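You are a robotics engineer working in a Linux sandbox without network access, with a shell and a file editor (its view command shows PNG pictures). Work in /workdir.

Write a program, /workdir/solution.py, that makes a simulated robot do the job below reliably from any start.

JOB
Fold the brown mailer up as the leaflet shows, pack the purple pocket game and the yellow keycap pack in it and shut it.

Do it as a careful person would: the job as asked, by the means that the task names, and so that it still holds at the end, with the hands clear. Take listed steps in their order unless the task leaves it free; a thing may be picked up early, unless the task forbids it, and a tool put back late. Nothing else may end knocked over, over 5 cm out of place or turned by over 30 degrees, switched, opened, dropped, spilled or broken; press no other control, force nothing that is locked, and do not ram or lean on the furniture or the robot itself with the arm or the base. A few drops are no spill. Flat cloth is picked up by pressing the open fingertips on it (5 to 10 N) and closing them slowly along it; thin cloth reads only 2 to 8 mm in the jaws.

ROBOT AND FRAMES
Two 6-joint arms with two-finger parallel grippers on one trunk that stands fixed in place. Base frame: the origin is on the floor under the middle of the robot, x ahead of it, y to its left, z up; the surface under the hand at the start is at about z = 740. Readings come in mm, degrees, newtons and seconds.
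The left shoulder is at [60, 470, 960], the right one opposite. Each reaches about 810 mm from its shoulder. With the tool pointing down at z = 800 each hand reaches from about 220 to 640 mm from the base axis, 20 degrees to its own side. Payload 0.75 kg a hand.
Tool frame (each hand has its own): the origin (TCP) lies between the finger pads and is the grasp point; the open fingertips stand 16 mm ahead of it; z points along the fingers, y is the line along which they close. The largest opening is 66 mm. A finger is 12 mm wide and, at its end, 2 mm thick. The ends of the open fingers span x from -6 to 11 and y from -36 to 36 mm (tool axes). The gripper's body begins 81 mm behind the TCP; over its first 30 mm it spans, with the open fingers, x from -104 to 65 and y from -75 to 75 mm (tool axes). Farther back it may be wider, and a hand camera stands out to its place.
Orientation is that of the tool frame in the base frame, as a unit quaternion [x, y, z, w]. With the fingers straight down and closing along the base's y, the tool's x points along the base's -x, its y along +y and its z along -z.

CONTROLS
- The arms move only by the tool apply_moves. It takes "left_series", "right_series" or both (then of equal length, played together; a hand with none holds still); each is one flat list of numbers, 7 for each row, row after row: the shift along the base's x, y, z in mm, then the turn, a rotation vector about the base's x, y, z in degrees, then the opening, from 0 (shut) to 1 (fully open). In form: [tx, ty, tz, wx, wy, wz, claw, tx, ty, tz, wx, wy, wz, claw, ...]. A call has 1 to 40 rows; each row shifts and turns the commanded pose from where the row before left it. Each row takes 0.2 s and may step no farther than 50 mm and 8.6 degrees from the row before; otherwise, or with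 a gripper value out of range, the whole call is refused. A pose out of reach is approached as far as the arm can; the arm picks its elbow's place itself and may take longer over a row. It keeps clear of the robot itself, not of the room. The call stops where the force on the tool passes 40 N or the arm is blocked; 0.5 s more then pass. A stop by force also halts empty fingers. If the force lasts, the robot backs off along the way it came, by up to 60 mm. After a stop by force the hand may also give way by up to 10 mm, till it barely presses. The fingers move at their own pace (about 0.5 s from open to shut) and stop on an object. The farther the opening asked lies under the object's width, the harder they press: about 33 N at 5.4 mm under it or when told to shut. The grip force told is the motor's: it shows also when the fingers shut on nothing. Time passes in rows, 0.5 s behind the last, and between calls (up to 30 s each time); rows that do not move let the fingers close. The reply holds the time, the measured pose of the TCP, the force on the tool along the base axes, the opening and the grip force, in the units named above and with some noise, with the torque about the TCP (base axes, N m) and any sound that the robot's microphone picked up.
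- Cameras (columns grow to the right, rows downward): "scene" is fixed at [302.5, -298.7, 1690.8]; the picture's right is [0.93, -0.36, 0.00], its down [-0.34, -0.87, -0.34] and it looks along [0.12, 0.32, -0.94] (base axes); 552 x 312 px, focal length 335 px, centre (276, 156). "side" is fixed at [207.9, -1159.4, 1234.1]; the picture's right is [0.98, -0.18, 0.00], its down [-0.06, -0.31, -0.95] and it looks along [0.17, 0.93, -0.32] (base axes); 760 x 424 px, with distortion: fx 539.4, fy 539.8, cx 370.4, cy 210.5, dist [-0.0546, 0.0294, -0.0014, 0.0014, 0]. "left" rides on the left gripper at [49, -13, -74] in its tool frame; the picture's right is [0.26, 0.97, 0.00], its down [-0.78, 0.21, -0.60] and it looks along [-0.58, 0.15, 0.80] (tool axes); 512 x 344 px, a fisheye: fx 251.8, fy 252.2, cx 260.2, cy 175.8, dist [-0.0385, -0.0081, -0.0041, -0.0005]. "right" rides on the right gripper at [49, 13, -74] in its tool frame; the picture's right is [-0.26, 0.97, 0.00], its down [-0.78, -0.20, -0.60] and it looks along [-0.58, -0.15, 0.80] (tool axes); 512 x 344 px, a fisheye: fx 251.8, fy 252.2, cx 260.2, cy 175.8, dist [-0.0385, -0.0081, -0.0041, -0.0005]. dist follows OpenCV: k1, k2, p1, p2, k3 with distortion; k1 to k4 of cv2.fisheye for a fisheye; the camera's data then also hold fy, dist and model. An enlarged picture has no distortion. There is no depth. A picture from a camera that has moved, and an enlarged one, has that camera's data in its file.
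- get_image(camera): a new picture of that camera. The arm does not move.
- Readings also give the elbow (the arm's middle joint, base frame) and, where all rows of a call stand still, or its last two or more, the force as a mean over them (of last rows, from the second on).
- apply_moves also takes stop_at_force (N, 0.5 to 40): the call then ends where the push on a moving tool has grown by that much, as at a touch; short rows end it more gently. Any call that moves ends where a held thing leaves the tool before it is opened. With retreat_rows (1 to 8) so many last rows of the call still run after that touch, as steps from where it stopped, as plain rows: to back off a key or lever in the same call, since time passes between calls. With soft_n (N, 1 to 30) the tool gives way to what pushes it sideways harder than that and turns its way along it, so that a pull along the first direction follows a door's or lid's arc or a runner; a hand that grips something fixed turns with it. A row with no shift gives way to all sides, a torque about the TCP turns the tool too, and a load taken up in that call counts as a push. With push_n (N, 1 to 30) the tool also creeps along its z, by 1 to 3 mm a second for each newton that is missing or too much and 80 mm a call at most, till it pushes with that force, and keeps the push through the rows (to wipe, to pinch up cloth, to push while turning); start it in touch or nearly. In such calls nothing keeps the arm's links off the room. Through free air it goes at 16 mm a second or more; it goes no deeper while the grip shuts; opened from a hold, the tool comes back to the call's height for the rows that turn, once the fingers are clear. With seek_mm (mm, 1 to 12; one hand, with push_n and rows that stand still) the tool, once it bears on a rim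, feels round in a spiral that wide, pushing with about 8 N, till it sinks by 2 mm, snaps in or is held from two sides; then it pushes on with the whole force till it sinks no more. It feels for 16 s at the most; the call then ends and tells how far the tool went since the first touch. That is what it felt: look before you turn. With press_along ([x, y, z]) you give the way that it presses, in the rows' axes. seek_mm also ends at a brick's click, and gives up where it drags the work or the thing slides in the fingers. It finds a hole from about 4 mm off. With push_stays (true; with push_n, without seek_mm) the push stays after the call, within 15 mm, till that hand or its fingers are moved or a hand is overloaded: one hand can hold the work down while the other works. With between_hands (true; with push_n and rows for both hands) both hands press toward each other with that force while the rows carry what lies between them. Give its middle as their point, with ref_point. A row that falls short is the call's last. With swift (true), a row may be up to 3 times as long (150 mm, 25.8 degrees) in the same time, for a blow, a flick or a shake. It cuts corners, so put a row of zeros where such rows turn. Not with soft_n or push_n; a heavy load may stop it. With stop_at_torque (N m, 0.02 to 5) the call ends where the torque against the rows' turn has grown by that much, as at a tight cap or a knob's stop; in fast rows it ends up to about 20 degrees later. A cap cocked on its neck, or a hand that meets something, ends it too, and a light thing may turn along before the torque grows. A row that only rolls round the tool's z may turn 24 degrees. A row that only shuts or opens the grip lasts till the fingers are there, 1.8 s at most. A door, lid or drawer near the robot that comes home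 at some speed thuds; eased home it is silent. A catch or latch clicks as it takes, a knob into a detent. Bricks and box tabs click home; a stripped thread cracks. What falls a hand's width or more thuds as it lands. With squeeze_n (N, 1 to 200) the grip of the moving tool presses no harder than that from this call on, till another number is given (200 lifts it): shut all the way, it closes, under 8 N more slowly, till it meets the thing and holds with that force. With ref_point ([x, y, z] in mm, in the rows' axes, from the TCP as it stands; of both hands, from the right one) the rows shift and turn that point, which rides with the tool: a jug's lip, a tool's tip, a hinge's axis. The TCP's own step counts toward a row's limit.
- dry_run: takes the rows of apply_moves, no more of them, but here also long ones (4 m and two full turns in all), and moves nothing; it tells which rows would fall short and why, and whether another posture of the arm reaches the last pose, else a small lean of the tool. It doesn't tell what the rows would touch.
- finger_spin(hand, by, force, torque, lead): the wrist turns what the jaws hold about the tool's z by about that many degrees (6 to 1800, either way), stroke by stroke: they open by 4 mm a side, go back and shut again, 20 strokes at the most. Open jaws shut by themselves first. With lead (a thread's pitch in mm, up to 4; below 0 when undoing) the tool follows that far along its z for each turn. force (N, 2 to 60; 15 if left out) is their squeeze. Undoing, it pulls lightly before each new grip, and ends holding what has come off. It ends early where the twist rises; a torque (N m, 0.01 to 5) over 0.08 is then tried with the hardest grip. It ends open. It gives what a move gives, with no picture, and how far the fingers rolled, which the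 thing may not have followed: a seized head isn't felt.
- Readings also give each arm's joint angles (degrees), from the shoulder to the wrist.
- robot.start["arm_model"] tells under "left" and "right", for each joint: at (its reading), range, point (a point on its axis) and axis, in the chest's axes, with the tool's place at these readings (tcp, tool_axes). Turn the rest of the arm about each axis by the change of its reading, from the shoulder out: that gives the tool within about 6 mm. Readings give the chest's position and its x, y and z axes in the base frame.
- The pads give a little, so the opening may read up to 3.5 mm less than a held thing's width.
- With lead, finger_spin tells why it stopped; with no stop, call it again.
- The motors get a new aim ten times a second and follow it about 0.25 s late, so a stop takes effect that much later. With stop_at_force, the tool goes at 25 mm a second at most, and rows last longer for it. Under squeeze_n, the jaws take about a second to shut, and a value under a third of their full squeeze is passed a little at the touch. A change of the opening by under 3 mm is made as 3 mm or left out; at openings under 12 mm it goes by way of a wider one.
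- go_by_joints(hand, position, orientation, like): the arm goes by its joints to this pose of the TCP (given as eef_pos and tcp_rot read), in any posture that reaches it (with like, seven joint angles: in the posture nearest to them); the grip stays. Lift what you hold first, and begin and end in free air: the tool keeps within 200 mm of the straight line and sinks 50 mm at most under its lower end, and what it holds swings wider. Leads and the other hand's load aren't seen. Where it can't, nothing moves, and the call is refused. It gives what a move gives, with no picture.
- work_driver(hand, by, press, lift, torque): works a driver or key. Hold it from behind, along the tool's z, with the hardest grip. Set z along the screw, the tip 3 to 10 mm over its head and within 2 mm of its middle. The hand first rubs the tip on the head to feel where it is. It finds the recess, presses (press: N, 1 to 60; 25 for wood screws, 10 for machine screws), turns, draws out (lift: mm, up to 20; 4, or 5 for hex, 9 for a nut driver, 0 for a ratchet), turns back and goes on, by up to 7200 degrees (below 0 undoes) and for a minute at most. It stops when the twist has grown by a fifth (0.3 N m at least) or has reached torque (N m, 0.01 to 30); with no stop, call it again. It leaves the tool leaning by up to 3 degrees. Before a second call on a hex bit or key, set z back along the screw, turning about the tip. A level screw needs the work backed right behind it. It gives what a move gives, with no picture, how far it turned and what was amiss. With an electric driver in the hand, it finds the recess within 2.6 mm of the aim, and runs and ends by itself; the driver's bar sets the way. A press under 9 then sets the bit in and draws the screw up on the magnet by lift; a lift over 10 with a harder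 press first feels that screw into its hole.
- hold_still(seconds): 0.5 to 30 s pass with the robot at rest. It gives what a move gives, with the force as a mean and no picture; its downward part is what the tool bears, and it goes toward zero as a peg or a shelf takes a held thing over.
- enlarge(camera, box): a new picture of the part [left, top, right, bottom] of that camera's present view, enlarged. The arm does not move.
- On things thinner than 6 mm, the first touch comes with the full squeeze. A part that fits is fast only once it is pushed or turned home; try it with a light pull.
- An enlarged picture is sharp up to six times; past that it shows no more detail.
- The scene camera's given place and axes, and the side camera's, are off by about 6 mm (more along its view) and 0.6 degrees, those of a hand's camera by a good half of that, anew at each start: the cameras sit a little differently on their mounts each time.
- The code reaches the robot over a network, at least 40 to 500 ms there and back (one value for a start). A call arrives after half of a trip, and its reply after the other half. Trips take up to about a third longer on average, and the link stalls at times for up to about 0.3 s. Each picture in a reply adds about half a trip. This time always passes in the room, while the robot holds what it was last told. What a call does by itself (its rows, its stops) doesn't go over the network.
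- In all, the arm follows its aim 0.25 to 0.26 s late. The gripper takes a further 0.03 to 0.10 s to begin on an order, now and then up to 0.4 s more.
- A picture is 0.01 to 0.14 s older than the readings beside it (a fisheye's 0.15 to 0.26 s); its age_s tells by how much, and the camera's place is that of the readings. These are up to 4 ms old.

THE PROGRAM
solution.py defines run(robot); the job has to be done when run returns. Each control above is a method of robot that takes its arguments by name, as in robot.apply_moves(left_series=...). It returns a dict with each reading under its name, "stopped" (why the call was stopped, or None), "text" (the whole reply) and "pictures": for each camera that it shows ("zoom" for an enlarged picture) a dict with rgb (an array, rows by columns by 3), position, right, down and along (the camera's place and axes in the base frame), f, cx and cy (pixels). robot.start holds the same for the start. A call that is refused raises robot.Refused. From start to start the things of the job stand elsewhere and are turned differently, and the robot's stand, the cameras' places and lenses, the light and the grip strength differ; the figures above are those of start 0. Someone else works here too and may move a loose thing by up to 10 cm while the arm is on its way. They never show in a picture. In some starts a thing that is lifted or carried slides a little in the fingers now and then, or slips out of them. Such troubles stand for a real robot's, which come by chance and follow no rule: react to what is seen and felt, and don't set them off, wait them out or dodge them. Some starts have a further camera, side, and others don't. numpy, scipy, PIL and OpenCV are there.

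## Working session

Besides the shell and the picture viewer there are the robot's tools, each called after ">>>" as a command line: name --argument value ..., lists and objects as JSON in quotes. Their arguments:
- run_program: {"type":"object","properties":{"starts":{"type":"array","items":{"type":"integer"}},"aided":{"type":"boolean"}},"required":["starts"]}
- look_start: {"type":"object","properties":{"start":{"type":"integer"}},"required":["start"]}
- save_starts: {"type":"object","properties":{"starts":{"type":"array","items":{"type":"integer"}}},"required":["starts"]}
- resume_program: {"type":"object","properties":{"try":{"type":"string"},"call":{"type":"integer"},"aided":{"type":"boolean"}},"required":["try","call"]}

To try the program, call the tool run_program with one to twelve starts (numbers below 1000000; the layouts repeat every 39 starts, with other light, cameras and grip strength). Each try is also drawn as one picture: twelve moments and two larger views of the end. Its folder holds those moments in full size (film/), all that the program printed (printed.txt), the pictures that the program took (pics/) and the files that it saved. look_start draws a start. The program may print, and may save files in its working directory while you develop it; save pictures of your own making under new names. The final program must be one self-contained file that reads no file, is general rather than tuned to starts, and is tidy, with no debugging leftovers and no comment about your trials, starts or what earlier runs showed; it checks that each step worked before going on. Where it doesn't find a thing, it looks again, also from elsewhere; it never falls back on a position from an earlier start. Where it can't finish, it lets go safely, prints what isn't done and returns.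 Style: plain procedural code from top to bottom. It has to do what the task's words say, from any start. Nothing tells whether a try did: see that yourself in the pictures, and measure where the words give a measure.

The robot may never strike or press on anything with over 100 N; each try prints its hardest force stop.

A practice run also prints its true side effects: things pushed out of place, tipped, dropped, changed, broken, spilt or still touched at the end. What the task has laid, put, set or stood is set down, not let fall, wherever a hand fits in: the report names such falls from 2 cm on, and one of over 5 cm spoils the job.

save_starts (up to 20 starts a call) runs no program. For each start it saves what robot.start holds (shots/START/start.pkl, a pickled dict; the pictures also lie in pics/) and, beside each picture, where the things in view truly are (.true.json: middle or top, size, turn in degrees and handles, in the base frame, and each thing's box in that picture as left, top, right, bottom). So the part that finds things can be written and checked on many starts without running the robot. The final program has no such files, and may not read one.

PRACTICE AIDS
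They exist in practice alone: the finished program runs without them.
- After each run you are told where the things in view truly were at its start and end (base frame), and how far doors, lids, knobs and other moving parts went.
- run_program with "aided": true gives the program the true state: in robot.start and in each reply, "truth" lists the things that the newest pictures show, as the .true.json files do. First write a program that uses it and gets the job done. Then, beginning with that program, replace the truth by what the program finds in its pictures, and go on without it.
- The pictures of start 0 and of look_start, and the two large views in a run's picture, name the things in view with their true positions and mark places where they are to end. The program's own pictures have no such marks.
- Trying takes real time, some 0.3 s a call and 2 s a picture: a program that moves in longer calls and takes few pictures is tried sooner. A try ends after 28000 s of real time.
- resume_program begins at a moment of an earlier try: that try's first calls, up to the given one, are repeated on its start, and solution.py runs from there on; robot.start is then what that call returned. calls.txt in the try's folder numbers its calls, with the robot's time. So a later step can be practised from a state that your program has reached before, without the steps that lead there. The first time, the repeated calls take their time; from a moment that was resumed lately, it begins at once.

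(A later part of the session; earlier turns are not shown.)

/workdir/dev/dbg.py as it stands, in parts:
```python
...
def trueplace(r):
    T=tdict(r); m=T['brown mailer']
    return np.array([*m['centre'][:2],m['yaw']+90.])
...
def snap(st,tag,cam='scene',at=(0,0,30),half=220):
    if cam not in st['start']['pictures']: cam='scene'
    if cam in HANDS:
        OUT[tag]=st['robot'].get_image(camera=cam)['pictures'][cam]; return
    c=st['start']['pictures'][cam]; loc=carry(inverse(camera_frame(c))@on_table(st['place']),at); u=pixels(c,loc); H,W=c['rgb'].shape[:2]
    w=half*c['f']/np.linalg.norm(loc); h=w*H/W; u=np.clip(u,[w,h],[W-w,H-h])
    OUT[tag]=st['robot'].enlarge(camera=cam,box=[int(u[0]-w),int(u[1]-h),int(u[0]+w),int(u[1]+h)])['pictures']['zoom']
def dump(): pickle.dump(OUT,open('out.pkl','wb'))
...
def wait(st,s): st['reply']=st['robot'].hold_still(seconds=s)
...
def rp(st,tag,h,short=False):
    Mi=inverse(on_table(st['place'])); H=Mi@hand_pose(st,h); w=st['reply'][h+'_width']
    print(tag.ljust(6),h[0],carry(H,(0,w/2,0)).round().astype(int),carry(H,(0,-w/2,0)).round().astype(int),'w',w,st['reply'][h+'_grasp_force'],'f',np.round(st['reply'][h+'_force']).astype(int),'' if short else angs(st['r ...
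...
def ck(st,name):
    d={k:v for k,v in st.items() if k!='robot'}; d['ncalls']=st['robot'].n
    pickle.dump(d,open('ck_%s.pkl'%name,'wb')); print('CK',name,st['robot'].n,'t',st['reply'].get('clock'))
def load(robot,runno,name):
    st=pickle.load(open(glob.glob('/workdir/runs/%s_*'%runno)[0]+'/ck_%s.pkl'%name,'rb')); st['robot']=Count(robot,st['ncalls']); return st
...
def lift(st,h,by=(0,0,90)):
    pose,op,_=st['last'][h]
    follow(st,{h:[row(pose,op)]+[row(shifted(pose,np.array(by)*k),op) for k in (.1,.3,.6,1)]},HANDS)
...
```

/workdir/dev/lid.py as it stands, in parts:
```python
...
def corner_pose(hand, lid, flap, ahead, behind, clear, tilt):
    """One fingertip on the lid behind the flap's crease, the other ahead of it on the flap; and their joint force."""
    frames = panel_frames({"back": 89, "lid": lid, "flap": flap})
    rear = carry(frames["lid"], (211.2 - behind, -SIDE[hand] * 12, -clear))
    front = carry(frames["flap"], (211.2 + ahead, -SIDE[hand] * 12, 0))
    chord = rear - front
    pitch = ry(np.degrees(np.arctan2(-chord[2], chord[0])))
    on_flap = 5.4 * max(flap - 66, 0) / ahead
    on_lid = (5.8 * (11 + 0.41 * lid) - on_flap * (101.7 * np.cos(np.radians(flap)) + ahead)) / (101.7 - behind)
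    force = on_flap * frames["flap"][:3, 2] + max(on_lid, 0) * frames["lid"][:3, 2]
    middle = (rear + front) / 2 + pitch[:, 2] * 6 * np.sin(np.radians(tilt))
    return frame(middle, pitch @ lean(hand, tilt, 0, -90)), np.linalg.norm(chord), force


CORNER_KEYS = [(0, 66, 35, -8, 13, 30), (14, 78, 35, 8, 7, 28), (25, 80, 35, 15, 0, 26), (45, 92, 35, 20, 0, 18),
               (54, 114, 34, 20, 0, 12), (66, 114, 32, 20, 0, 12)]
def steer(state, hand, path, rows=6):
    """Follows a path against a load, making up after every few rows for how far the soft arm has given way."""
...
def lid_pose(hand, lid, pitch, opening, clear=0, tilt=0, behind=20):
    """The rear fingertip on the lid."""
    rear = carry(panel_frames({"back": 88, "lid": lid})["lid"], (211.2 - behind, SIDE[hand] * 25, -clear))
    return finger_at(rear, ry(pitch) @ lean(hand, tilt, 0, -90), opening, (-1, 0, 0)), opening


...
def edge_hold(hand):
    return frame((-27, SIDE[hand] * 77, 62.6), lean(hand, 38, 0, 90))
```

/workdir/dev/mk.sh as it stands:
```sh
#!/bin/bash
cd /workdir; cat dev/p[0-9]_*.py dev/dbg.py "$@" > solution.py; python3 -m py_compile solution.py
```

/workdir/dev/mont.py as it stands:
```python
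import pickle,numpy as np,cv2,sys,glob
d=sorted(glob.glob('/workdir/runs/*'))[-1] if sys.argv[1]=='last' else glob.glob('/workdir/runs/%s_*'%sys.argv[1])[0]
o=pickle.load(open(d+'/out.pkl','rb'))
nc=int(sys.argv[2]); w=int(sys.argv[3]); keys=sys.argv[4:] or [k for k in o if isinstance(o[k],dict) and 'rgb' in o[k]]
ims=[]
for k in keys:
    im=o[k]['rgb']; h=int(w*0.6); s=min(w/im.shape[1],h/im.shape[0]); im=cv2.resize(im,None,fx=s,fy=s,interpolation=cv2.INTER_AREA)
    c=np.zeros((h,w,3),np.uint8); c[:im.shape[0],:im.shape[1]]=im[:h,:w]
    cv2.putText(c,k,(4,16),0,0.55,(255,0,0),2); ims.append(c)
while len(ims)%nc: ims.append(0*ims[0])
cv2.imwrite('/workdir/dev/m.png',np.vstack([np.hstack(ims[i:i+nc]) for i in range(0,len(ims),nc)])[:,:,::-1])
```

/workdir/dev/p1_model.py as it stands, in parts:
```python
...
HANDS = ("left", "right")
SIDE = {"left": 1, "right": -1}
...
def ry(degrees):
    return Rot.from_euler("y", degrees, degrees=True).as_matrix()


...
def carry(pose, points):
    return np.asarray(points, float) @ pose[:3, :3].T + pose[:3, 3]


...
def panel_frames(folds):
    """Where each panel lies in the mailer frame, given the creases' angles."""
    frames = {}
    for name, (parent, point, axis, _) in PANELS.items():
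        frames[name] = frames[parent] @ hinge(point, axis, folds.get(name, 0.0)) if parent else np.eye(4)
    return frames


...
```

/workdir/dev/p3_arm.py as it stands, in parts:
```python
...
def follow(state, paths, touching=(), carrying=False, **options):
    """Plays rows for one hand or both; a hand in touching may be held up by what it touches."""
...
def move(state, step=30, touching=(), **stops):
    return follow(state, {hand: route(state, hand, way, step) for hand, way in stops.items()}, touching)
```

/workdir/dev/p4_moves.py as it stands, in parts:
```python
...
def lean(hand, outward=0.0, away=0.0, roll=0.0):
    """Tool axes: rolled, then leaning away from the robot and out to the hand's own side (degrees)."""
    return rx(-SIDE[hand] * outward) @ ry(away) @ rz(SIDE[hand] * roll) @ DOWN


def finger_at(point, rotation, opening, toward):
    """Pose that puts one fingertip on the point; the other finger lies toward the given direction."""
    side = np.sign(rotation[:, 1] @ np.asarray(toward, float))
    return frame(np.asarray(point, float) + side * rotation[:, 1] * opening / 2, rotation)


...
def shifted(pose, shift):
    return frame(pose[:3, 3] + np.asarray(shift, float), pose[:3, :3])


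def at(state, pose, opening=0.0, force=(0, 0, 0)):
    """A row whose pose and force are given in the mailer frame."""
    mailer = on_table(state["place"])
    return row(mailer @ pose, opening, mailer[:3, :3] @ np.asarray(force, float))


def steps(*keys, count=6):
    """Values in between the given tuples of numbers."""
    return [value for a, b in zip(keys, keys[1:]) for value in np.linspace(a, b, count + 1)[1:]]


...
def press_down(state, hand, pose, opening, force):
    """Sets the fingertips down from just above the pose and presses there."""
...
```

>>> resume_program --try "061_start20" --call 202 --aided true

```text
start 20: the program ran to its end; ended at 644 s after 12 calls; force stops 0; side effects: mailer lid is still touched; mailer flap is still touched; mailer right dust is still touched; mailer right roll is still touched; picture: runs/063_start20/film.png
truly, at the start (base frame, mm): brown mailer middle [316.0, -14.0, 741.0], turned -88.0 degrees; purple pocket game middle [437.0, 232.0, 748.0], turned 35.0 degrees; brown mailer inside top [320.0, -14.0, 743.0], turned -88.0 degrees; yellow keycap pack middle [402.0, -379.0, 748.0], turned -41.0 degrees; brown mailer left outer wall middle [313.0, 98.0, 741.0], turned to -0.0 degrees (shut 90.0, open 0.0); brown mailer left wall top middle [312.0, 130.0, 741.0], turned to 0.0 degrees (shut 90.0, open 0.0); brown mailer left inner wall middle [311.0, 161.0, 741.0], turned to 0.0 degrees (shut 90.0, open 0.0); brown mailer left back ear middle [392.0, 91.0, 741.0], turned to 0.0 degrees (shut 90.0, open 0.0); brown mailer right inner wall middle [321.0, -189.0, 741.0], turned to 0.0 degrees (shut 90.0, open 0.0); brown mailer left front ear middle [233.0, 86.0, 741.0], turned to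 -0.0 degrees (shut 90.0, open 0.0); brown mailer right wall top middle [320.0, -158.0, 741.0], turned to 0.0 degrees (shut 90.0, open 0.0); brown mailer right back ear middle [399.0, -115.0, 741.0], turned to 0.0 degrees (shut 90.0, open 0.0); brown mailer back wall middle [397.0, -12.0, 741.0], turned to -0.0 degrees (shut 90.0, open 0.0); brown mailer left lid wing middle [474.0, 83.0, 741.0], turned to 0.0 degrees (shut 90.0, open 0.0); brown mailer right outer wall middle [319.0, -126.0, 741.0], turned to -0.0 degrees (shut 90.0, open 0.0); brown mailer right lid wing middle [480.0, -102.0, 741.0], turned to 0.0 degrees (shut 90.0, open 0.0)
truly, at the end (base frame, mm): brown mailer middle [386.0, -2.0, 741.0], turned -85.0 degrees; purple pocket game middle [391.0, -3.0, 751.0], turned -86.0 degrees; yellow keycap pack middle [391.0, -1.0, 768.0], turned 94.0 degrees; brown mailer tuck flap middle [366.0, -4.0, 841.0], turned to 144.8 degrees (shut 90.0, open 0.0); brown mailer lid middle [398.0, -1.0, 832.0], turned to 47.3 degrees (shut 90.0, open 0.0); brown mailer right lid wing middle [390.0, -73.0, 817.0], turned to 94.2 degrees (shut 90.0, open 0.0); brown mailer right wall top middle [392.0, -82.0, 798.0], turned to 95.0 degrees (shut 90.0, open 0.0); brown mailer right front ear middle [362.0, -84.0, 769.0], turned to 89.4 degrees (shut 90.0, open 0.0); brown mailer right outer wall middle [392.0, -85.0, 770.0], turned to 89.5 degrees (shut 90.0, open 0.0); brown mailer right inner wall middle [392.0, -79.0, 770.0], turned to 84.8 degrees (shut 90.0, open 0.0); brown mailer left lid wing middle [379.0, 70.0, 817.0], turned to 87.8 degrees (shut 90.0, open 0.0); brown mailer right back ear middle [421.0, -80.0, 768.0], turned to 89.5 degrees (shut 90.0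, open 0.0); brown mailer front wall middle [333.0, -6.0, 770.0], turned to 89.6 degrees (shut 90.0, open 0.0); brown mailer left wall top middle [379.0, 78.0, 798.0], turned to 93.8 degrees (shut 90.0, open 0.0); brown mailer back wall middle [437.0, 2.0, 770.0], turned to 91.3 degrees (shut 90.0, open 0.0); brown mailer left inner wall middle [380.0, 74.0, 770.0], turned to 85.5 degrees (shut 90.0, open 0.0)
truly, parts that move: brown mailer left outer wall turns from 90 (shut) to 0 (open) degrees: -0 at the start, -0 to -0 on the way, -0 at the end; brown mailer left wall top turns from 90 (shut) to 0 (open) degrees: 0 at the start, 0 to 93.8 on the way, 93.8 at the end; brown mailer left inner wall turns from 90 (shut) to 0 (open) degrees: 0 at the start, 0 to 85.5 on the way, 85.5 at the end; brown mailer left back ear turns from 90 (shut) to 0 (open) degrees: 0 at the start, 0 to 0 on the way, 0 at the end; brown mailer right inner wall turns from 90 (shut) to 0 (open) degrees: 0 at the start, 0 to 85.1 on the way, 84.8 at the end; brown mailer left front ear turns from 90 (shut) to 0 (open) degrees: -0 at the start, -0 to -0 on the way, -0 at the end; brown mailer right wall top turns from 90 (shut) to 0 (open) degrees: 0 at the start, 0 to 95.1 on the way, 95 at the end; brown mailer right back ear turns from 90 (shut) to 0 (open) degrees: 0 at the start, 0 to 89.5 on the way, 89.5 at the end
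hold   r [-11 -78  59] [-45 -78  59] w 33.8 0.1 f [ 4  2 24] [16] [386  -1 742] 4.0 t0 F:89 B:89 T:68 lt:93 lw:87 rfe:89 rbe:89 ro:89 rt:95 ri:85 rw:87 
at     l [ 71 -13 174] [ 26 -13 182] w 46.0 0.0 f [ 5 -5  0] [16] [386  -2 743] 4.0 t1 F:89 B:89 T:68 lt:93 lw:87 rfe:89 rbe:89 ro:89 rt:95 ri:85 rw:87 
m0     l [ 41 -11 151] [ -4 -11 158] w 46.0 0.1 f [-3  4 -1] [16] [386  -2 742] 4.0 t1 F:89 B:90 L:8 T:87 lt:93 lw:87 rfe:89 rbe:89 ro:89 rt:95 ri:85 rw:87 
      miss [ 0.3 -1.1  2.9]
m6     l [ 26 -11 142] [-17 -11 148] w 43.5 0.7 f [1 1 0] [16] [386  -2 742] 4.0 t0 F:89 B:91 L:16 T:89 lt:93 lw:87 rfe:89 rbe:89 ro:89 rt:95 ri:84 rw:87 
      miss [-5.1 -1.3 -1.4]
m12    l [  8  -6 123] [-31  -8 112] w 41.2 1.8 f [ 2 -4  2] [16] [386  -2 741] 4.0 t0 F:89 B:91 L:32 T:111 lt:93 lw:87 rfe:89 rbe:89 ro:89 rt:95 ri:84 rw:92 
      miss [-11.   -5.7  -2.5]
m18    l [  8   1 106] [-17   0  85] w 33.4 1.5 f [ 0 -4  2] [16] [386  -2 741] 4.0 t0 F:89 B:91 L:39 T:141 lt:93 lw:87 rfe:89 rbe:89 ro:89 rt:95 ri:84 rw:93 
      miss [-19.3 -13.8   3.2]
   STOP stopped in row 8 (left hand): the held thing left the tool; the comman
m24    l [ 6  0 97] [-14  -1  72] w 32.1 2.3 f [-1  1  2] [16] [386  -2 741] 5.0 t0 F:89 B:91 L:47 T:144 lt:93 lw:87 rfe:89 rbe:89 ro:89 rt:95 ri:84 rw:94 
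      miss [-26.6 -13.2  -1.9]
CK a 213 t 643.7
```

```bash
cd /workdir
sed -i 's/on_flap = 5.4 \*/on_flap = 1.0 */; s/on_lid = (5.8 \*/on_lid = (6.0 */' dev/lid.py
cat > dev/e28.py <<'E'
def run(robot):
    st=load(robot,'061','c')
    try:
        lift(st,'right',(0,-10,25)); st['place']=trueplace(st['reply']); h='left'
        H=edge_hold('right'); press_down(st,'right',H,34,27); rp(st,'hold','right'); st['place']=trueplace(st['reply'])
        L=lambda *k: at(st,*lid_pose(h,*k)); C=lambda *k: at(st,*corner_pose(h,*k))
        p,op,_=corner_pose(h,*CORNER_KEYS[0])
        move(st,30,**{h:[at(st,shifted(p,(0,150,30)),op),at(st,shifted(p,(0,0,18)),op)]}); st['robot'].get_image(camera='scene')
        move(st,10,**{h:[at(st,shifted(p,(0,0,4)),op)]}); rp(st,'at',h)
        steer(st,h,[C(*k) for k in steps(*CORNER_KEYS,count=6)]); ck(st,'a'); snap(st,'a','scene',(0,0,70),130)
    finally: dump()
E
dev/mk.sh dev/side.py dev/ears.py dev/lid.py dev/e28.py
```

```text
(no output)
```

>>> resume_program --try "061_start20" --call 202 --aided true

```text
start 20: the program ran to its end; ended at 643 s after 11 calls; force stops 0; side effects: mailer lid is still touched; mailer flap is still touched; mailer right dust is still touched; mailer right roll is still touched; picture: runs/064_start20/film.png
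truly, at the start (base frame, mm): brown mailer middle [316.0, -14.0, 741.0], turned -88.0 degrees; purple pocket game middle [437.0, 232.0, 748.0], turned 35.0 degrees; brown mailer inside top [320.0, -14.0, 743.0], turned -88.0 degrees; yellow keycap pack middle [402.0, -379.0, 748.0], turned -41.0 degrees; brown mailer left outer wall middle [313.0, 98.0, 741.0], turned to -0.0 degrees (shut 90.0, open 0.0); brown mailer left wall top middle [312.0, 130.0, 741.0], turned to 0.0 degrees (shut 90.0, open 0.0); brown mailer left inner wall middle [311.0, 161.0, 741.0], turned to 0.0 degrees (shut 90.0, open 0.0); brown mailer left back ear middle [392.0, 91.0, 741.0], turned to 0.0 degrees (shut 90.0, open 0.0); brown mailer right inner wall middle [321.0, -189.0, 741.0], turned to 0.0 degrees (shut 90.0, open 0.0); brown mailer left front ear middle [233.0, 86.0, 741.0], turned to -0.0 degrees (shut 90.0, open 0.0); brown mailer right wall top middle [320.0, -158.0, 741.0], turned to 0.0 degrees (shut 90.0, open 0.0); brown mailer right back ear middle [399.0, -115.0, 741.0], turned to 0.0 degrees (shut 90.0, open 0.0); brown mailer back wall middle [397.0, -12.0, 741.0], turned to -0.0 degrees (shut 90.0, open 0.0); brown mailer left lid wing middle [474.0, 83.0, 741.0], turned to 0.0 degrees (shut 90.0, open 0.0); brown mailer right outer wall middle [319.0, -126.0, 741.0], turned to -0.0 degrees (shut 90.0, open 0.0); brown mailer right lid wing middle [480.0, -102.0, 741.0], turned to 0.0 degrees (shut 90.0, open 0.0)
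truly, at the end (base frame, mm): brown mailer middle [386.0, -2.0, 741.0], turned -86.0 degrees; purple pocket game middle [391.0, -3.0, 751.0], turned -86.0 degrees; yellow keycap pack middle [391.0, -1.0, 768.0], turned 94.0 degrees; brown mailer tuck flap middle [349.0, -5.0, 820.0], turned to 123.2 degrees (shut 90.0, open 0.0); brown mailer right lid wing middle [387.0, -72.0, 804.0], turned to 96.9 degrees (shut 90.0, open 0.0); brown mailer right wall top middle [392.0, -82.0, 798.0], turned to 95.0 degrees (shut 90.0, open 0.0); brown mailer right front ear middle [362.0, -84.0, 769.0], turned to 89.4 degrees (shut 90.0, open 0.0); brown mailer lid middle [392.0, -2.0, 822.0], turned to 61.6 degrees (shut 90.0, open 0.0); brown mailer right outer wall middle [392.0, -85.0, 770.0], turned to 89.5 degrees (shut 90.0, open 0.0); brown mailer right inner wall middle [392.0, -79.0, 770.0], turned to 84.8 degrees (shut 90.0, open 0.0); brown mailer front wall middle [333.0, -6.0, 770.0], turned to 89.6 degrees (shut 90.0, open 0.0); brown mailer right back ear middle [421.0, -80.0, 768.0], turned to 89.5 degrees (shut 90.0, open 0.0); brown mailer left lid wing middle [376.0, 70.0, 804.0], turned to 88.2 degrees (shut 90.0, open 0.0); brown mailer left wall top middle [379.0, 78.0, 798.0], turned to 93.8 degrees (shut 90.0, open 0.0); brown mailer left front ear middle [350.0, 75.0, 769.0], turned to 89.5 degrees (shut 90.0, open 0.0); brown mailer left inner wall middle [380.0, 74.0, 770.0], turned to 85.5 degrees (shut 90.0, open 0.0)
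truly, parts that move: brown mailer left outer wall turns from 90 (shut) to 0 (open) degrees: -0 at the start, -0 to -0 on the way, -0 at the end; brown mailer left wall top turns from 90 (shut) to 0 (open) degrees: 0 at the start, 0 to 93.8 on the way, 93.8 at the end; brown mailer left inner wall turns from 90 (shut) to 0 (open) degrees: 0 at the start, 0 to 85.5 on the way, 85.5 at the end; brown mailer left back ear turns from 90 (shut) to 0 (open) degrees: 0 at the start, 0 to 0 on the way, 0 at the end; brown mailer right inner wall turns from 90 (shut) to 0 (open) degrees: 0 at the start, 0 to 85.1 on the way, 84.8 at the end; brown mailer left front ear turns from 90 (shut) to 0 (open) degrees: -0 at the start, -0 to 89.5 on the way, 89.5 at the end; brown mailer right wall top turns from 90 (shut) to 0 (open) degrees: 0 at the start, 0 to 95.1 on the way, 95 at the end; brown mailer right back ear turns from 90 (shut) to 0 (open) degrees: 0 at the start, 0 to 89.5 on the way, 89.5 at the end
hold   r [-11 -78  59] [-45 -78  59] w 33.8 0.1 f [ 4  2 24] [16] [386  -1 742] 4.0 t0 F:89 B:89 T:68 lt:93 lw:87 rfe:89 rbe:89 ro:89 rt:95 ri:85 rw:87 
at     l [ 70 -11 168] [ 25 -11 176] w 46.0 0.0 f [-3  2 -3] [16] [386  -2 743] 4.0 t1 F:89 B:89 T:70 lt:93 lw:87 rfe:89 rbe:89 ro:89 rt:95 ri:85 rw:87 
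m0     l [ 37 -14 152] [ -8 -14 159] w 46.0 0.0 f [ 0  1 -1] [16] [386  -2 743] 4.0 t1 F:89 B:90 L:9 T:87 lt:93 lw:87 rfe:89 rbe:89 ro:89 rt:95 ri:85 rw:87 
      miss [3.9 2.4 2.8]
m6     l [ 20 -13 142] [-23 -13 148] w 43.5 1.9 f [-1  1  0] [16] [386  -2 742] 4.0 t0 F:89 B:91 L:20 T:81 lt:93 lw:87 rfe:89 rbe:89 ro:89 rt:95 ri:84 rw:87 
      miss [ 0.9  0.9 -1.2]
m12    l [ -4 -12 121] [-46 -12 110] w 43.3 0.8 f [-1  3  0] [16] [386  -2 741] 4.0 t0 F:89 B:91 L:40 T:92 lt:93 lw:87 rfe:89 rbe:89 ro:89 rt:95 ri:84 rw:93 
      miss [ 1.8  0.4 -1.1]
m18    l [-11 -13 108] [-38 -12  86] w 34.4 2.1 f [-2 -2  2] [16] [386  -2 741] 4.0 t0 F:89 B:91 L:50 T:120 lt:93 lw:87 rfe:89 rbe:89 ro:89 rt:95 ri:84 rw:94 
      miss [-0.2  0.5  1.8]
m24    l [-20 -11  95] [-41 -11  71] w 31.4 2.0 f [-2  2  2] [16] [386  -2 741] 4.0 t0 F:89 L:61 T:123 lfe:89 lt:93 lw:88 rfe:89 rbe:89 ro:89 rt:95 ri:84 rw:96 
      miss [-0.7 -1.3 -0. ]
CK a 212 t 642.6
```

```bash
cd /workdir; cat > dev/e29.py <<'E'
def run(robot):
    st=load(robot,'064','a')
    try:
        h='left'; C=lambda *k: at(st,*corner_pose(h,*k))
        steer(st,h,[C(*k) for k in steps(CORNER_KEYS[-1],(76,104,20,20,0,12),count=5)])
        lift(st,'right',(0,-60,60)); rp(st,'off','right')
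        def L(lid,pitch,f):
            rear=carry(panel_frames({"back":89,"lid":lid})["lid"],(191.2,-SIDE[h]*12,-1.5))
            return at(st,finger_at(rear,ry(pitch)@lean(h,14,0,-90),26,(-1,0,0)),26,(0,0,-f))
        steer(st,h,[L(*k) for k in steps((76,-35,3),(82,0,3),(90,8,4),count=5)],5)
        for f in (6,9,12):
            follow(st,{h:[L(91,8,f)]*3},HANDS); rp(st,'f%d'%f,h)
        ck(st,'a'); wait(st,5)
        lift(st,h,(0,30,80)); rp(st,'free',h); wait(st,5); rp(st,'later',h); snap(st,'b','scene',(0,0,70),130); snap(st,'c','side',(0,0,70),130)
    finally: dump()
E
dev/mk.sh dev/side.py dev/ears.py dev/lid.py dev/e29.py
```

```text
(no output)
```

>>> resume_program --try "064_start20" --call 212 --aided true

```text
start 20: the program ran to its end; ended at 673 s after 14 calls; force stops 0; side effects: none; picture: runs/065_start20/film.png
truly, at the start (base frame, mm): brown mailer middle [316.0, -14.0, 741.0], turned -88.0 degrees; purple pocket game middle [437.0, 232.0, 748.0], turned 35.0 degrees; brown mailer inside top [320.0, -14.0, 743.0], turned -88.0 degrees; yellow keycap pack middle [402.0, -379.0, 748.0], turned -41.0 degrees; brown mailer left outer wall middle [313.0, 98.0, 741.0], turned to -0.0 degrees (shut 90.0, open 0.0); brown mailer left wall top middle [312.0, 130.0, 741.0], turned to 0.0 degrees (shut 90.0, open 0.0); brown mailer left inner wall middle [311.0, 161.0, 741.0], turned to 0.0 degrees (shut 90.0, open 0.0); brown mailer left back ear middle [392.0, 91.0, 741.0], turned to 0.0 degrees (shut 90.0, open 0.0); brown mailer right inner wall middle [321.0, -189.0, 741.0], turned to 0.0 degrees (shut 90.0, open 0.0); brown mailer left front ear middle [233.0, 86.0, 741.0], turned to -0.0 degrees (shut 90.0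, open 0.0); brown mailer right wall top middle [320.0, -158.0, 741.0], turned to 0.0 degrees (shut 90.0, open 0.0); brown mailer right back ear middle [399.0, -115.0, 741.0], turned to 0.0 degrees (shut 90.0, open 0.0); brown mailer back wall middle [397.0, -12.0, 741.0], turned to -0.0 degrees (shut 90.0, open 0.0); brown mailer left lid wing middle [474.0, 83.0, 741.0], turned to 0.0 degrees (shut 90.0, open 0.0); brown mailer right outer wall middle [319.0, -126.0, 741.0], turned to -0.0 degrees (shut 90.0, open 0.0); brown mailer right lid wing middle [480.0, -102.0, 741.0], turned to 0.0 degrees (shut 90.0, open 0.0)
truly, at the end (base frame, mm): brown mailer middle [384.0, -2.0, 741.0], turned -86.0 degrees; yellow keycap pack middle [384.0, -1.0, 768.0], turned 94.0 degrees; brown mailer right wall top middle [390.0, -82.0, 798.0], turned to 94.4 degrees (shut 90.0, open 0.0); brown mailer lid middle [384.0, -2.0, 796.0], turned to 91.3 degrees (shut 90.0, open 0.0); brown mailer left wall top middle [378.0, 78.0, 798.0], turned to 93.7 degrees (shut 90.0, open 0.0); brown mailer right front ear middle [360.0, -84.0, 769.0], turned to 89.5 degrees (shut 90.0, open 0.0); brown mailer right outer wall middle [390.0, -86.0, 770.0], turned to 89.5 degrees (shut 90.0, open 0.0); brown mailer right lid wing middle [390.0, -74.0, 775.0], turned to 88.9 degrees (shut 90.0, open 0.0); brown mailer right inner wall middle [390.0, -78.0, 770.0], turned to 84.8 degrees (shut 90.0, open 0.0); brown mailer front wall middle [331.0, -6.0, 770.0], turned to 89.1 degrees (shut 90.0, open 0.0); brown mailer tuck flap middle [334.0, -6.0, 769.0], turned to 88.3 degrees (shut 90.0, open 0.0); brown mailer left lid wing middle [379.0, 70.0, 775.0], turned to 88.9 degrees (shut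 90.0, open 0.0); brown mailer right back ear middle [419.0, -80.0, 768.0], turned to 89.5 degrees (shut 90.0, open 0.0); brown mailer left inner wall middle [378.0, 74.0, 770.0], turned to 85.6 degrees (shut 90.0, open 0.0); brown mailer left outer wall middle [377.0, 81.0, 770.0], turned to 89.5 degrees (shut 90.0, open 0.0); brown mailer back wall middle [435.0, 2.0, 770.0], turned to 91.3 degrees (shut 90.0, open 0.0)
truly, parts that move: brown mailer left outer wall turns from 90 (shut) to 0 (open) degrees: -0 at the start, -0 to 89.5 on the way, 89.5 at the end; brown mailer left wall top turns from 90 (shut) to 0 (open) degrees: 0 at the start, 0 to 93.8 on the way, 93.7 at the end; brown mailer left inner wall turns from 90 (shut) to 0 (open) degrees: 0 at the start, 0 to 85.6 on the way, 85.6 at the end; brown mailer left back ear turns from 90 (shut) to 0 (open) degrees: 0 at the start, 0 to 0 on the way, 0 at the end; brown mailer right inner wall turns from 90 (shut) to 0 (open) degrees: 0 at the start, 0 to 85.1 on the way, 84.8 at the end; brown mailer left front ear turns from 90 (shut) to 0 (open) degrees: -0 at the start, -0 to 89.5 on the way, 89.4 at the end; brown mailer right wall top turns from 90 (shut) to 0 (open) degrees: 0 at the start, 0 to 95.1 on the way, 94.4 at the end; brown mailer right back ear turns from 90 (shut) to 0 (open) degrees: 0 at the start, 0 to 89.5 on the way, 89.5 at the end
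   STOP stopped in row 7 (left hand): the held thing left the tool; the comman
m0     l [-23 -10  82] [-45 -10  65] w 27.9 2.6 f [ 0 -1  2] [16] [386  -2 741] 4.0 t0 F:89 L:71 T:119 lfe:89 lt:93 lw:88 rfe:89 rbe:89 ro:89 rt:95 ri:84 rw:97 
      miss [-2.6 -2.2  0.5]
off    r [ -17 -139  119] [ -51 -139  119] w 33.8 0.1 f [-2  0 -2] [16] [386  -2 741] 4.0 t0 F:89 L:71 T:118 lfe:89 lt:93 li:85 lw:88 rfe:89 ro:89 rt:94 ri:84 rw:88 
   STOP stopped in row 5 (left hand): the held thing left the tool; the comman
m0     l [-24 -11  80] [-50 -10  79] w 26.4 3.2 f [0 2 6] [16] [386  -2 741] 5.0 t0 F:89 B:91 L:73 T:103 lfe:89 lt:93 lw:88 rfe:89 ro:89 rt:94 ri:84 rw:88 
      miss [-2.9 -1.8 -5.2]
m5     l [-30  -9  57] [-55  -9  60] w 25.1 0.1 f [ 5 -5  4] [16] [384  -3 741] 4.0 t0 F:89 L:91 T:88 lfe:89 lt:93 li:85 lw:88 rfe:89 ro:89 rt:94 ri:84 rw:88 
      miss [ 1.3 -2.8  6. ]
f6     l [-30  -8  57] [-55  -8  60] w 25.1 0.2 f [-1  1  3] [16] [384  -3 741] 4.0 t0 F:89 L:91 T:88 lfe:89 lt:93 li:85 lw:88 rfe:89 ro:89 rt:94 ri:84 rw:88 
f9     l [-30  -8  57] [-55  -8  61] w 25.1 0.3 f [-1  0  3] [16] [384  -2 741] 4.0 t0 F:89 L:91 T:88 lfe:89 lt:93 li:85 lw:88 rfe:89 ro:89 rt:94 ri:84 rw:88 
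f12    l [-30  -8  57] [-55  -8  60] w 25.1 0.4 f [ 1 -1  7] [16] [384  -2 741] 4.0 t0 F:89 L:91 T:88 lfe:89 lt:93 li:85 lw:88 rfe:89 ro:89 rt:94 ri:84 rw:88 
CK a 221 t 659.3
free   l [-28  20 139] [-52  20 143] w 25.1 0.1 f [ 1 -1  0] [16] [384  -2 741] 4.0 t0 F:89 L:91 T:88 lfe:89 lt:93 lw:88 rfe:89 rbe:89 ro:89 rt:94 ri:84 rw:88 
later  l [-27  20 139] [-52  20 143] w 25.1 0.0 f [ 1 -1  0] [16] [384  -2 741] 4.0 t0 F:89 L:91 T:88 lfe:89 lt:93 lw:88 rfe:89 rbe:89 ro:89 rt:94 ri:84 rw:88
```

```bash
cd /workdir; python3 dev/mont.py 065 2 700; for f in 9 10 11 13 16 21; do echo "--- e$f"; cat dev/e$f.py; done
```

```text
--- e9
def run(robot):
    robot=Count(robot); st=setup20(robot); p=lambda *a: P(st,*a)
    try:
        move(st,left=[row(p(0,420,260))],right=[row(p(0,-420,260))]); robot.get_image(camera='scene')
        h='right'; o='left'; s=-1
        H=frame((5,-s*134,2),lean(o,33,0,90))
        move(st,**{o:[at(st,shifted(H,(0,-s*60,120)),60),at(st,shifted(H,(0,0,30)),60)]}); press_down(st,o,H,60,15); rp(st,'hold',o)
        slide(st,o,H,60,(300,-65,0)); follow(st,{o:[at(st,H,60,(0,0,-20))]},HANDS); rp(st,'slid',o); st['place']=trueplace(st['reply'])
        move(st,**{h:[at(st,frame((150,s*150,150),lean(h,0,-15)),66)]})
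        hook(st,h,h+' wing',(171,s*119.5),lean(h,0,-15),29,gap=6)
        ck(st,'a')
        G=lambda b,w,d,op,F=(0,0,0): at(st,wing_grip(h,b,w,d),op,F)
        move(st,20,**{h:[at(st,frame((150,s*130,120),lean(h,10,0,60)),50),at(st,shifted(wing_grip(h,0,43,70),(0,0,30)),50),G(0,43,62,50)]}); print(read_joints(st,h))
        follow(st,{h:[G(0,43,d,op) for d,op in steps((62,50),(48,56),(31,46),(22,16),count=4)]},HANDS); rp(st,'fork',h)
        follow(st,{h:[G(0,43,22,0)]*4},HANDS,squeeze_n=20); rp(st,'pinch',h)
        ck(st,'b')
        for a,b in (((0,43),(30,30)),((30,30),(60,10)),((60,10),(90,0))):
            follow(st,{h:[G(*k,22,0) for k in steps(a,b)]},HANDS); rp(st,'up',h)
        ck(st,'c')
        slide(st,o,H,60,(402,0,0),{h:(wing_grip(h,90,0,22),0)}); follow(st,{o:[at(st,H,60,(0,0,-20))]},HANDS)
        rp(st,'drag',h); rp(st,'drag',o); ck(st,'d'); st['place']=trueplace(st['reply'])
        for a,b in (((90,0),(110,0)),((110,0),(130,0)),((130,0),(148,-3))):
            follow(st,{h:[G(*k,22,0) for k in steps(a,b)]},HANDS); rp(st,'over',h)
        wait(st,4)
        follow(st,{h:[G(*k,22,0) for k in steps((148,-3),(88,-6),count=10)]},HANDS); rp(st,'back',h)
        follow(st,{h:[G(88,0,d,40) for d in (22,22,22,35,50,70,90)]},HANDS,squeeze_n=200); rp(st,'free',h); snap(st,'free','side',(50,0,80)); snap(st,'free2','scene',(50,0,80))
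        ck(st,'e')
    finally: dump()
--- e10
def run(robot):
    robot=Count(robot); st=setup20(robot); p=lambda *a: P(st,*a)
    try:
        move(st,left=[row(p(0,420,260))],right=[row(p(0,-420,260))]); robot.get_image(camera='scene')
        for h,o in (HANDS,HANDS[::-1]):
            s=SIDE[h]; H=frame((0,-s*110,2),lean(o,33,0,90))
            move(st,**{o:[at(st,shifted(H,(0,-s*60,150)),60),at(st,shifted(H,(0,0,30)),60)]}); press_down(st,o,H,60,20)
            for n,u,e,l,kw in ((('wing',171,119.5,-15,dict(squeeze=10,down=18,push=3)),('back ear',76,127.7,-15,dict(squeeze=8,down=15,push=3)),('front ear',-76,127.7,0,dict(squeeze=8,down=15,push=3)),('inner',0,201.7,0,dict(squeeze=10,down=18,push=3))) if s>0 else
              (('wing',171,119.5,0,dict(squeeze=8,down=15,push=6)),('back ear',76,127.7,0,dict(squeeze=10,down=18,push=0)),('front ear',-76,127.7,0,dict(squeeze=6,down=12,push=6)),('inner',0,201.7,0,dict(squeeze=8,down=15,push=6)))):
                move(st,**{h:[at(st,frame((u,s*(e-27),110),lean(h,0,l)),66)]})
                print(h,n,l,kw); hook(st,h,h+' '+n,(u,s*e),lean(h,0,l),42,**kw); st['place']=trueplace(st['reply']); 
                move(st,**{h:[at(st,frame((u,s*(e-27),110),lean(h,0,l)),66)]})
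            move(st,**{h:[row(p(0,s*420,260))],o:[at(st,shifted(H,(0,-s*30,100)),60),row(p(0,-s*420,260))]})
    finally: dump()
--- e11
def now(st,name): return tdict(st['reply'])[name.replace('wing','lid wing').replace('inner','inner wall')]['now']
def tipB(st,h,outward):
    H=inverse(on_table(st['place']))@hand_pose(st,h); w=st['reply'][h+'_width']; sg=np.sign(H[:3,1]@outward)
    return carry(H,(0,sg*w/2,0)).round(1)
def lift(st,h,o,H,name,edge,R,angle=38,P=9,N=5,gap=4,w=50):
    out=np.cross([0,0,1],PANELS[name][2]); e=np.array([*edge,0.5])
    B=lambda pt: finger_at(pt,R,w,-out)
    move(st,**{h:[at(st,shifted(B(e+out*gap),(0,0,30)),w)]}); press_down(st,h,B(e+out*gap),w,12); log=[tipB(st,h,out)]
    hold=lambda f: at(st,H,60,f*out+[0,0,-20])
    follow(st,{h:[at(st,B(e+out*gap*(1-k)),w,-out*P*k+[0,0,-12+(12-N)*k]) for k in (.25,.5,.75,1,1)],o:[hold(P*.6*k) for k in (.25,.5,.75,1,1)]},HANDS); log.append(tipB(st,h,out))
    def arc(a,n=0):
        T=about_crease(name,a); return at(st,B(carry(T,e)),w,-P*.8*T[:3,:3]@out+[0,0,-n])
    follow(st,{h:[arc(0,N/2)]+[arc(a) for a, in steps((0,),(angle,),count=10)]},HANDS); log.append(tipB(st,h,out)); a1=now(st,name)
    rest(st,4); a2=now(st,name)
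    pt=carry(about_crease(name,angle),e)
    follow(st,{h:[at(st,B(pt+out*d+[0,0,d*.4]),w) for d in (0,3,8,15,25)],o:[hold(0)]},HANDS)
    print(h[0],name,*log,a1,a2,'rest',now(st,name),trueplace(st['reply']),st['reply']['stopped'] or '')
def run(robot):
    robot=Count(robot); st=setup20(robot); p=lambda *a: P(st,*a)
    try:
        move(st,left=[row(p(0,420,260))],right=[row(p(0,-420,260))]); robot.get_image(camera='scene')
        for h,o in (HANDS,HANDS[::-1]):
            s=SIDE[h]; H=frame((0,-s*110,2),lean(o,33,0,90))
            move(st,**{o:[at(st,shifted(H,(0,-s*60,150)),60),at(st,shifted(H,(0,0,30)),60)]}); press_down(st,o,H,60,20)
            for n,u,e,l,kw in ((('wing',171,119.5,30,{}),('back ear',76,127.7,10,{}),('inner',0,201.7,30,{})) if s>0 else
              (('wing',171,119.5,45,{}),('back ear',76,127.7,20,dict(P=7,N=3)),('inner',0,201.7,10,{}))):
                move(st,**{h:[at(st,frame((u,s*(e-27),110),lean(h,l)),50)]})
                lift(st,h,o,H,h+' '+n,(u,s*e),lean(h,l),**kw)
                move(st,**{h:[at(st,frame((u,s*(e),110),lean(h,l)),50)]})
            move(st,**{h:[row(p(0,s*420,260))],o:[at(st,shifted(H,(0,-s*30,100)),60),row(p(0,-s*420,260))]})
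    finally: dump()
--- e13
def run(robot):
    st=load(robot,'028','a'); p=lambda *a: P(st,*a)
    try:
        h='right'; o='left'; s=-1
        H=frame((0,-s*134,2),lean(o,33,0,90))
        follow(st,{o:[at(st,H,60,(0,0,-f)) for f in (23,26)]},HANDS); rp(st,'hold',o); print(st['reply']['left_wrist_torque'])
        Rf=lean(h,25,-15,-90); v=-s*50
        def E(psi,d,op,out=0,dz=0): return at(st,finger_at(carry(about_crease('front',psi),(-109.5,v,0))+Rf[:,2]*d+[-out,0,dz],Rf,op,(1,0,0)),op)
        def T(r,psi,op,dz=0): return at(st,finger_at(carry(about_crease('front',psi),(-52.5-r,v,0))+[0,0,dz],Rf,op,(1,0,0)),op)
        move(st,20,**{h:[E(12,7,50,8,30),E(12,7,50,8)]}); rp(st,'pre',h)
        follow(st,{h:[E(*k) for k in steps((12,7,50,8),(12,7,50,0),count=2)+steps((12,7,50,0),(45,7,50,0),count=8)]},HANDS); rp(st,'45',h)
        follow(st,{h:[E(*k) for k in steps((45,7,50),(72,13,50),count=7)]},HANDS); rp(st,'72',h)
        follow(st,{h:[T(*k) for k in steps((44,75,50),(44,120,30),count=9)]},HANDS); rp(st,'120',h)
        follow(st,{h:[T(*k) for k in steps((44,120,30),(44,141,28),count=6)]},HANDS); rp(st,'141',h); snap(st,'over','scene',(0,0,30))
        wait(st,4)
        follow(st,{h:[T(*k) for k in steps((44,141,28),(46,110,40),(50,70,50),count=5)]+[T(50,70,50,dz) for dz in (15,35,60)]},HANDS); rp(st,'free',h)
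        snap(st,'free','scene',(0,0,30))
        ck(st,'b')
    finally: dump()
--- e16
def ear(st,h,wall,F,top=138):
    s=SIDE[h]; name=h+' '+wall+' ear'; sg={'front':-1,'back':1}[wall]
    def A(a,clear=0,r=None):
        away=np.interp(a,(50,130),{'front':(-15,6),'back':(-12,-24)}[wall])
        r=r or np.interp(a,(60,top),(24,14))
        return against({**F,name:a},name,(sg*(52.5+r),s*119),lean(h,48,away),clear)
    pre=shifted(A(-25,8),(0,s*45,35))
    move(st,30,**{h:[at(st,frame((-40 if wall=='front' else 10,s*190,130),pre[:3,:3]),0),at(st,pre,0),at(st,A(-25,8),0)]})
    st['robot'].get_image(camera='scene')
    follow(st,{h:[at(st,A(*k)) for k in steps((-25,8),(-25,0),count=2)+steps((-25,0),(65,0),(top,0),count=8)]},HANDS); rp(st,'top',h)
    wait(st,4)
    follow(st,{h:[at(st,A(*k,14)) for k in steps((top,0),(65,4),count=8)]+[at(st,shifted(A(65,4,14),(0,s*d,d*.8))) for d in (15,40,70)]},HANDS)
def hold(st,h,force=26):
    s=SIDE[h]; H=frame((0,s*134,2),lean(h,33,0,90))
    move(st,30,**{h:[at(st,shifted(H,(0,s*40,90)),60),at(st,shifted(H,(0,0,25)),60)]}); press_down(st,h,H,60,force); rp(st,'hold',h)
def run(robot):
    st=load(robot,'028','a'); p=lambda *a: P(st,*a)
    try:
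        h='right'; o='left'; s=-1
        H=frame((0,-s*134,2),lean(o,33,0,90))
        follow(st,{o:[at(st,H,60,(0,0,-f)) for f in (23,26)]},HANDS)
        def B(a,clear=0,f=0): return at(st,against({'back':a},'back',(102,s*58),lean(h,np.interp(a,(90,140),(52,30)),np.interp(a,(90,140),(22,6))),clear),0,(0,0,-f))
        pre=B(77,14)
        move(st,30,**{h:[at(st,frame((-40,s*200,130),lean(h,40,0,0))),row(shifted(pre[0],(0,s*110,50))),pre]}); st['robot'].get_image(camera='scene')
        follow(st,{h:[B(*k) for k in steps((77,14),(77,0),count=3)+steps((77,0),(115,0),(138,0),count=6)]},HANDS)
        for a,f in ((146,8),(152,14),(156,19),(159,23)):
            follow(st,{h:[B(a,0,f)]*2},HANDS); rp(st,'f%d'%f,h)
        wait(st,3); rp(st,'wait',h)
        follow(st,{h:[B(*k) for k in steps((159,0,23),(140,0,0),count=3)+steps((140,0),(110,0),(88,10),count=5)]+[row(shifted(B(88,10)[0],(0,s*d,d*.4))) for d in (20,50,80,110)]},HANDS); rp(st,'free',h); ck(st,'a')
        st['place']=trueplace(st['reply'])
        Rf=lean(h,25,-15,-90); v=-s*50
        def E(psi,d,op,out=0,dz=0): return at(st,finger_at(carry(about_crease('front',psi),(-109.5,v,0))+Rf[:,2]*d+[-out,0,dz],Rf,op,(1,0,0)),op)
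        def T(r,psi,op,dz=0,f=0): return at(st,finger_at(carry(about_crease('front',psi),(-52.5-r,v,0))+[0,0,dz],Rf,op,(1,0,0)),op,(0,0,-f))
        move(st,30,**{h:[at(st,frame((-60,s*200,130),lean(h,40,0,0)),50),E(12,7,50,8,90),E(12,7,50,8,30),E(12,8,50,8)]}); st['robot'].get_image(camera='scene')
        follow(st,{h:[E(*k) for k in steps((12,8,50,8),(12,8,50,0),count=2)+steps((12,8,50,0),(45,7,50,0),count=8)]},HANDS)
        follow(st,{h:[E(*k) for k in steps((45,7,50),(72,13,50),count=7)]+[T(*k) for k in steps((44,75,50),(46,120,30),(50,140,24),count=7)]},HANDS); rp(st,'140',h)
        for a,f in ((146,8),(152,14),(156,19),(159,23)):
            follow(st,{h:[T(50,a,24,0,f)]*2},HANDS); rp(st,'f%d'%f,h)
        wait(st,3); rp(st,'wait',h)
        follow(st,{h:[T(*k) for k in steps((50,159,24,0,23),(48,141,28,0,0),count=3)+steps((48,141,28),(46,110,40),(50,80,50),count=5)]+[T(50,80,50,dz) for dz in (15,35,60)]},HANDS); rp(st,'free',h)
        ck(st,'b')
        st['place']=trueplace(st['reply']); F={'front':88,'back':88}
        for wall in ('front','back'): ear(st,'right',wall,F)
        hold(st,'right',18); lift(st,'left',(0,40,90))
        for wall in ('front','back'): ear(st,'left',wall,F)
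        move(st,left=[at(st,frame((-40,260,150),lean('left',20)))])
        snap(st,'free','scene',(0,0,30),170); wait(st,.5); rep(st,'end')
        ck(st,'c')
    finally: dump()
--- e21
def hold(st,h,force=26):
    s=SIDE[h]; H=frame((0,s*134,2),lean(h,33,0,90))
    move(st,30,**{h:[at(st,shifted(H,(0,s*40,90)),60),at(st,shifted(H,(0,0,25)),60)]}); press_down(st,h,H,60,force); rp(st,'hold',h)
def side(st,h):
    s=SIDE[h]; R=lean(h,0,-3,180)
    move(st,30,**{h:[at(st,frame((-10,s*185,100),R),66)]}); st['robot'].get_image(camera='scene')
    hook(st,h,h+' inner',(0,s*201.7),R,29,gap=6); ck(st,h+'a')
    S=lambda v,z,op,t: at(st,*side_pose(h,(v,z),op,t))
    move(st,30,**{h:[at(st,frame((-10,s*200,100),R),0),S(215,70,0,46),S(210,12,0,46)]})
    K=raise_keys()
    follow(st,{h:[S(*k) for k in steps((210,12,0,46),(207,7,0,46),*K[:3],count=3)]},HANDS); rp(st,'edge',h)
    follow(st,{h:[S(*k) for k in steps(*K[2:5],count=5)]},HANDS); rp(st,'under',h)
    follow(st,{h:[S(*k) for k in steps(*K[4:],count=4)]},HANDS); rp(st,'up',h); ck(st,h+'b')
    follow(st,{h:[S(*k) for k in steps(K[-1],(86,58,12,68),(80,72,26,68),(66,89,45,62),count=3)]},HANDS); rp(st,'open',h)
    Q=lambda *k: at(st,*roll_pose(h,*k))
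    follow(st,{h:[Q(*k) for k in steps((40,30,49),(65,32,46),(90,31,42),count=5)]},HANDS); rp(st,'90',h); ck(st,h+'c')
    follow(st,{h:[Q(*k) for k in steps((90,31,42),(115,30,38),(135,30,35),count=5)]},HANDS); rp(st,'135',h)
    follow(st,{h:[Q(*k) for k in steps((135,30,35),(160,33,29),count=5)]},HANDS); rp(st,'160',h)
    follow(st,{h:[Q(*k) for k in steps((160,33,29),(174,36,23),count=5)]},HANDS); rp(st,'174',h); print(sound(st))
    pose=roll_pose(h,180,37,21.6)[0]
    follow(st,{h:[at(st,pose,4)]*4},HANDS,squeeze_n=12); rp(st,'pinch',h); print(sound(st)); ck(st,h+'d'); wait(st,4)
    follow(st,{h:[at(st,pose,30)]*4},HANDS,squeeze_n=200); rp(st,'free',h)
def run(robot):
    st=load(robot,'042','a')
    try:
        st['place']=trueplace(st['reply'])
        hold(st,'right',20); lift(st,'left',(0,40,90))
        move(st,left=[at(st,frame((-60,190,150),lean('left',30,-15,-90)),46)])
        for wall in ('front','back'): fold_ear(st,'left',wall)
        ck(st,'a')
        side(st,'left')
    finally: dump()
```

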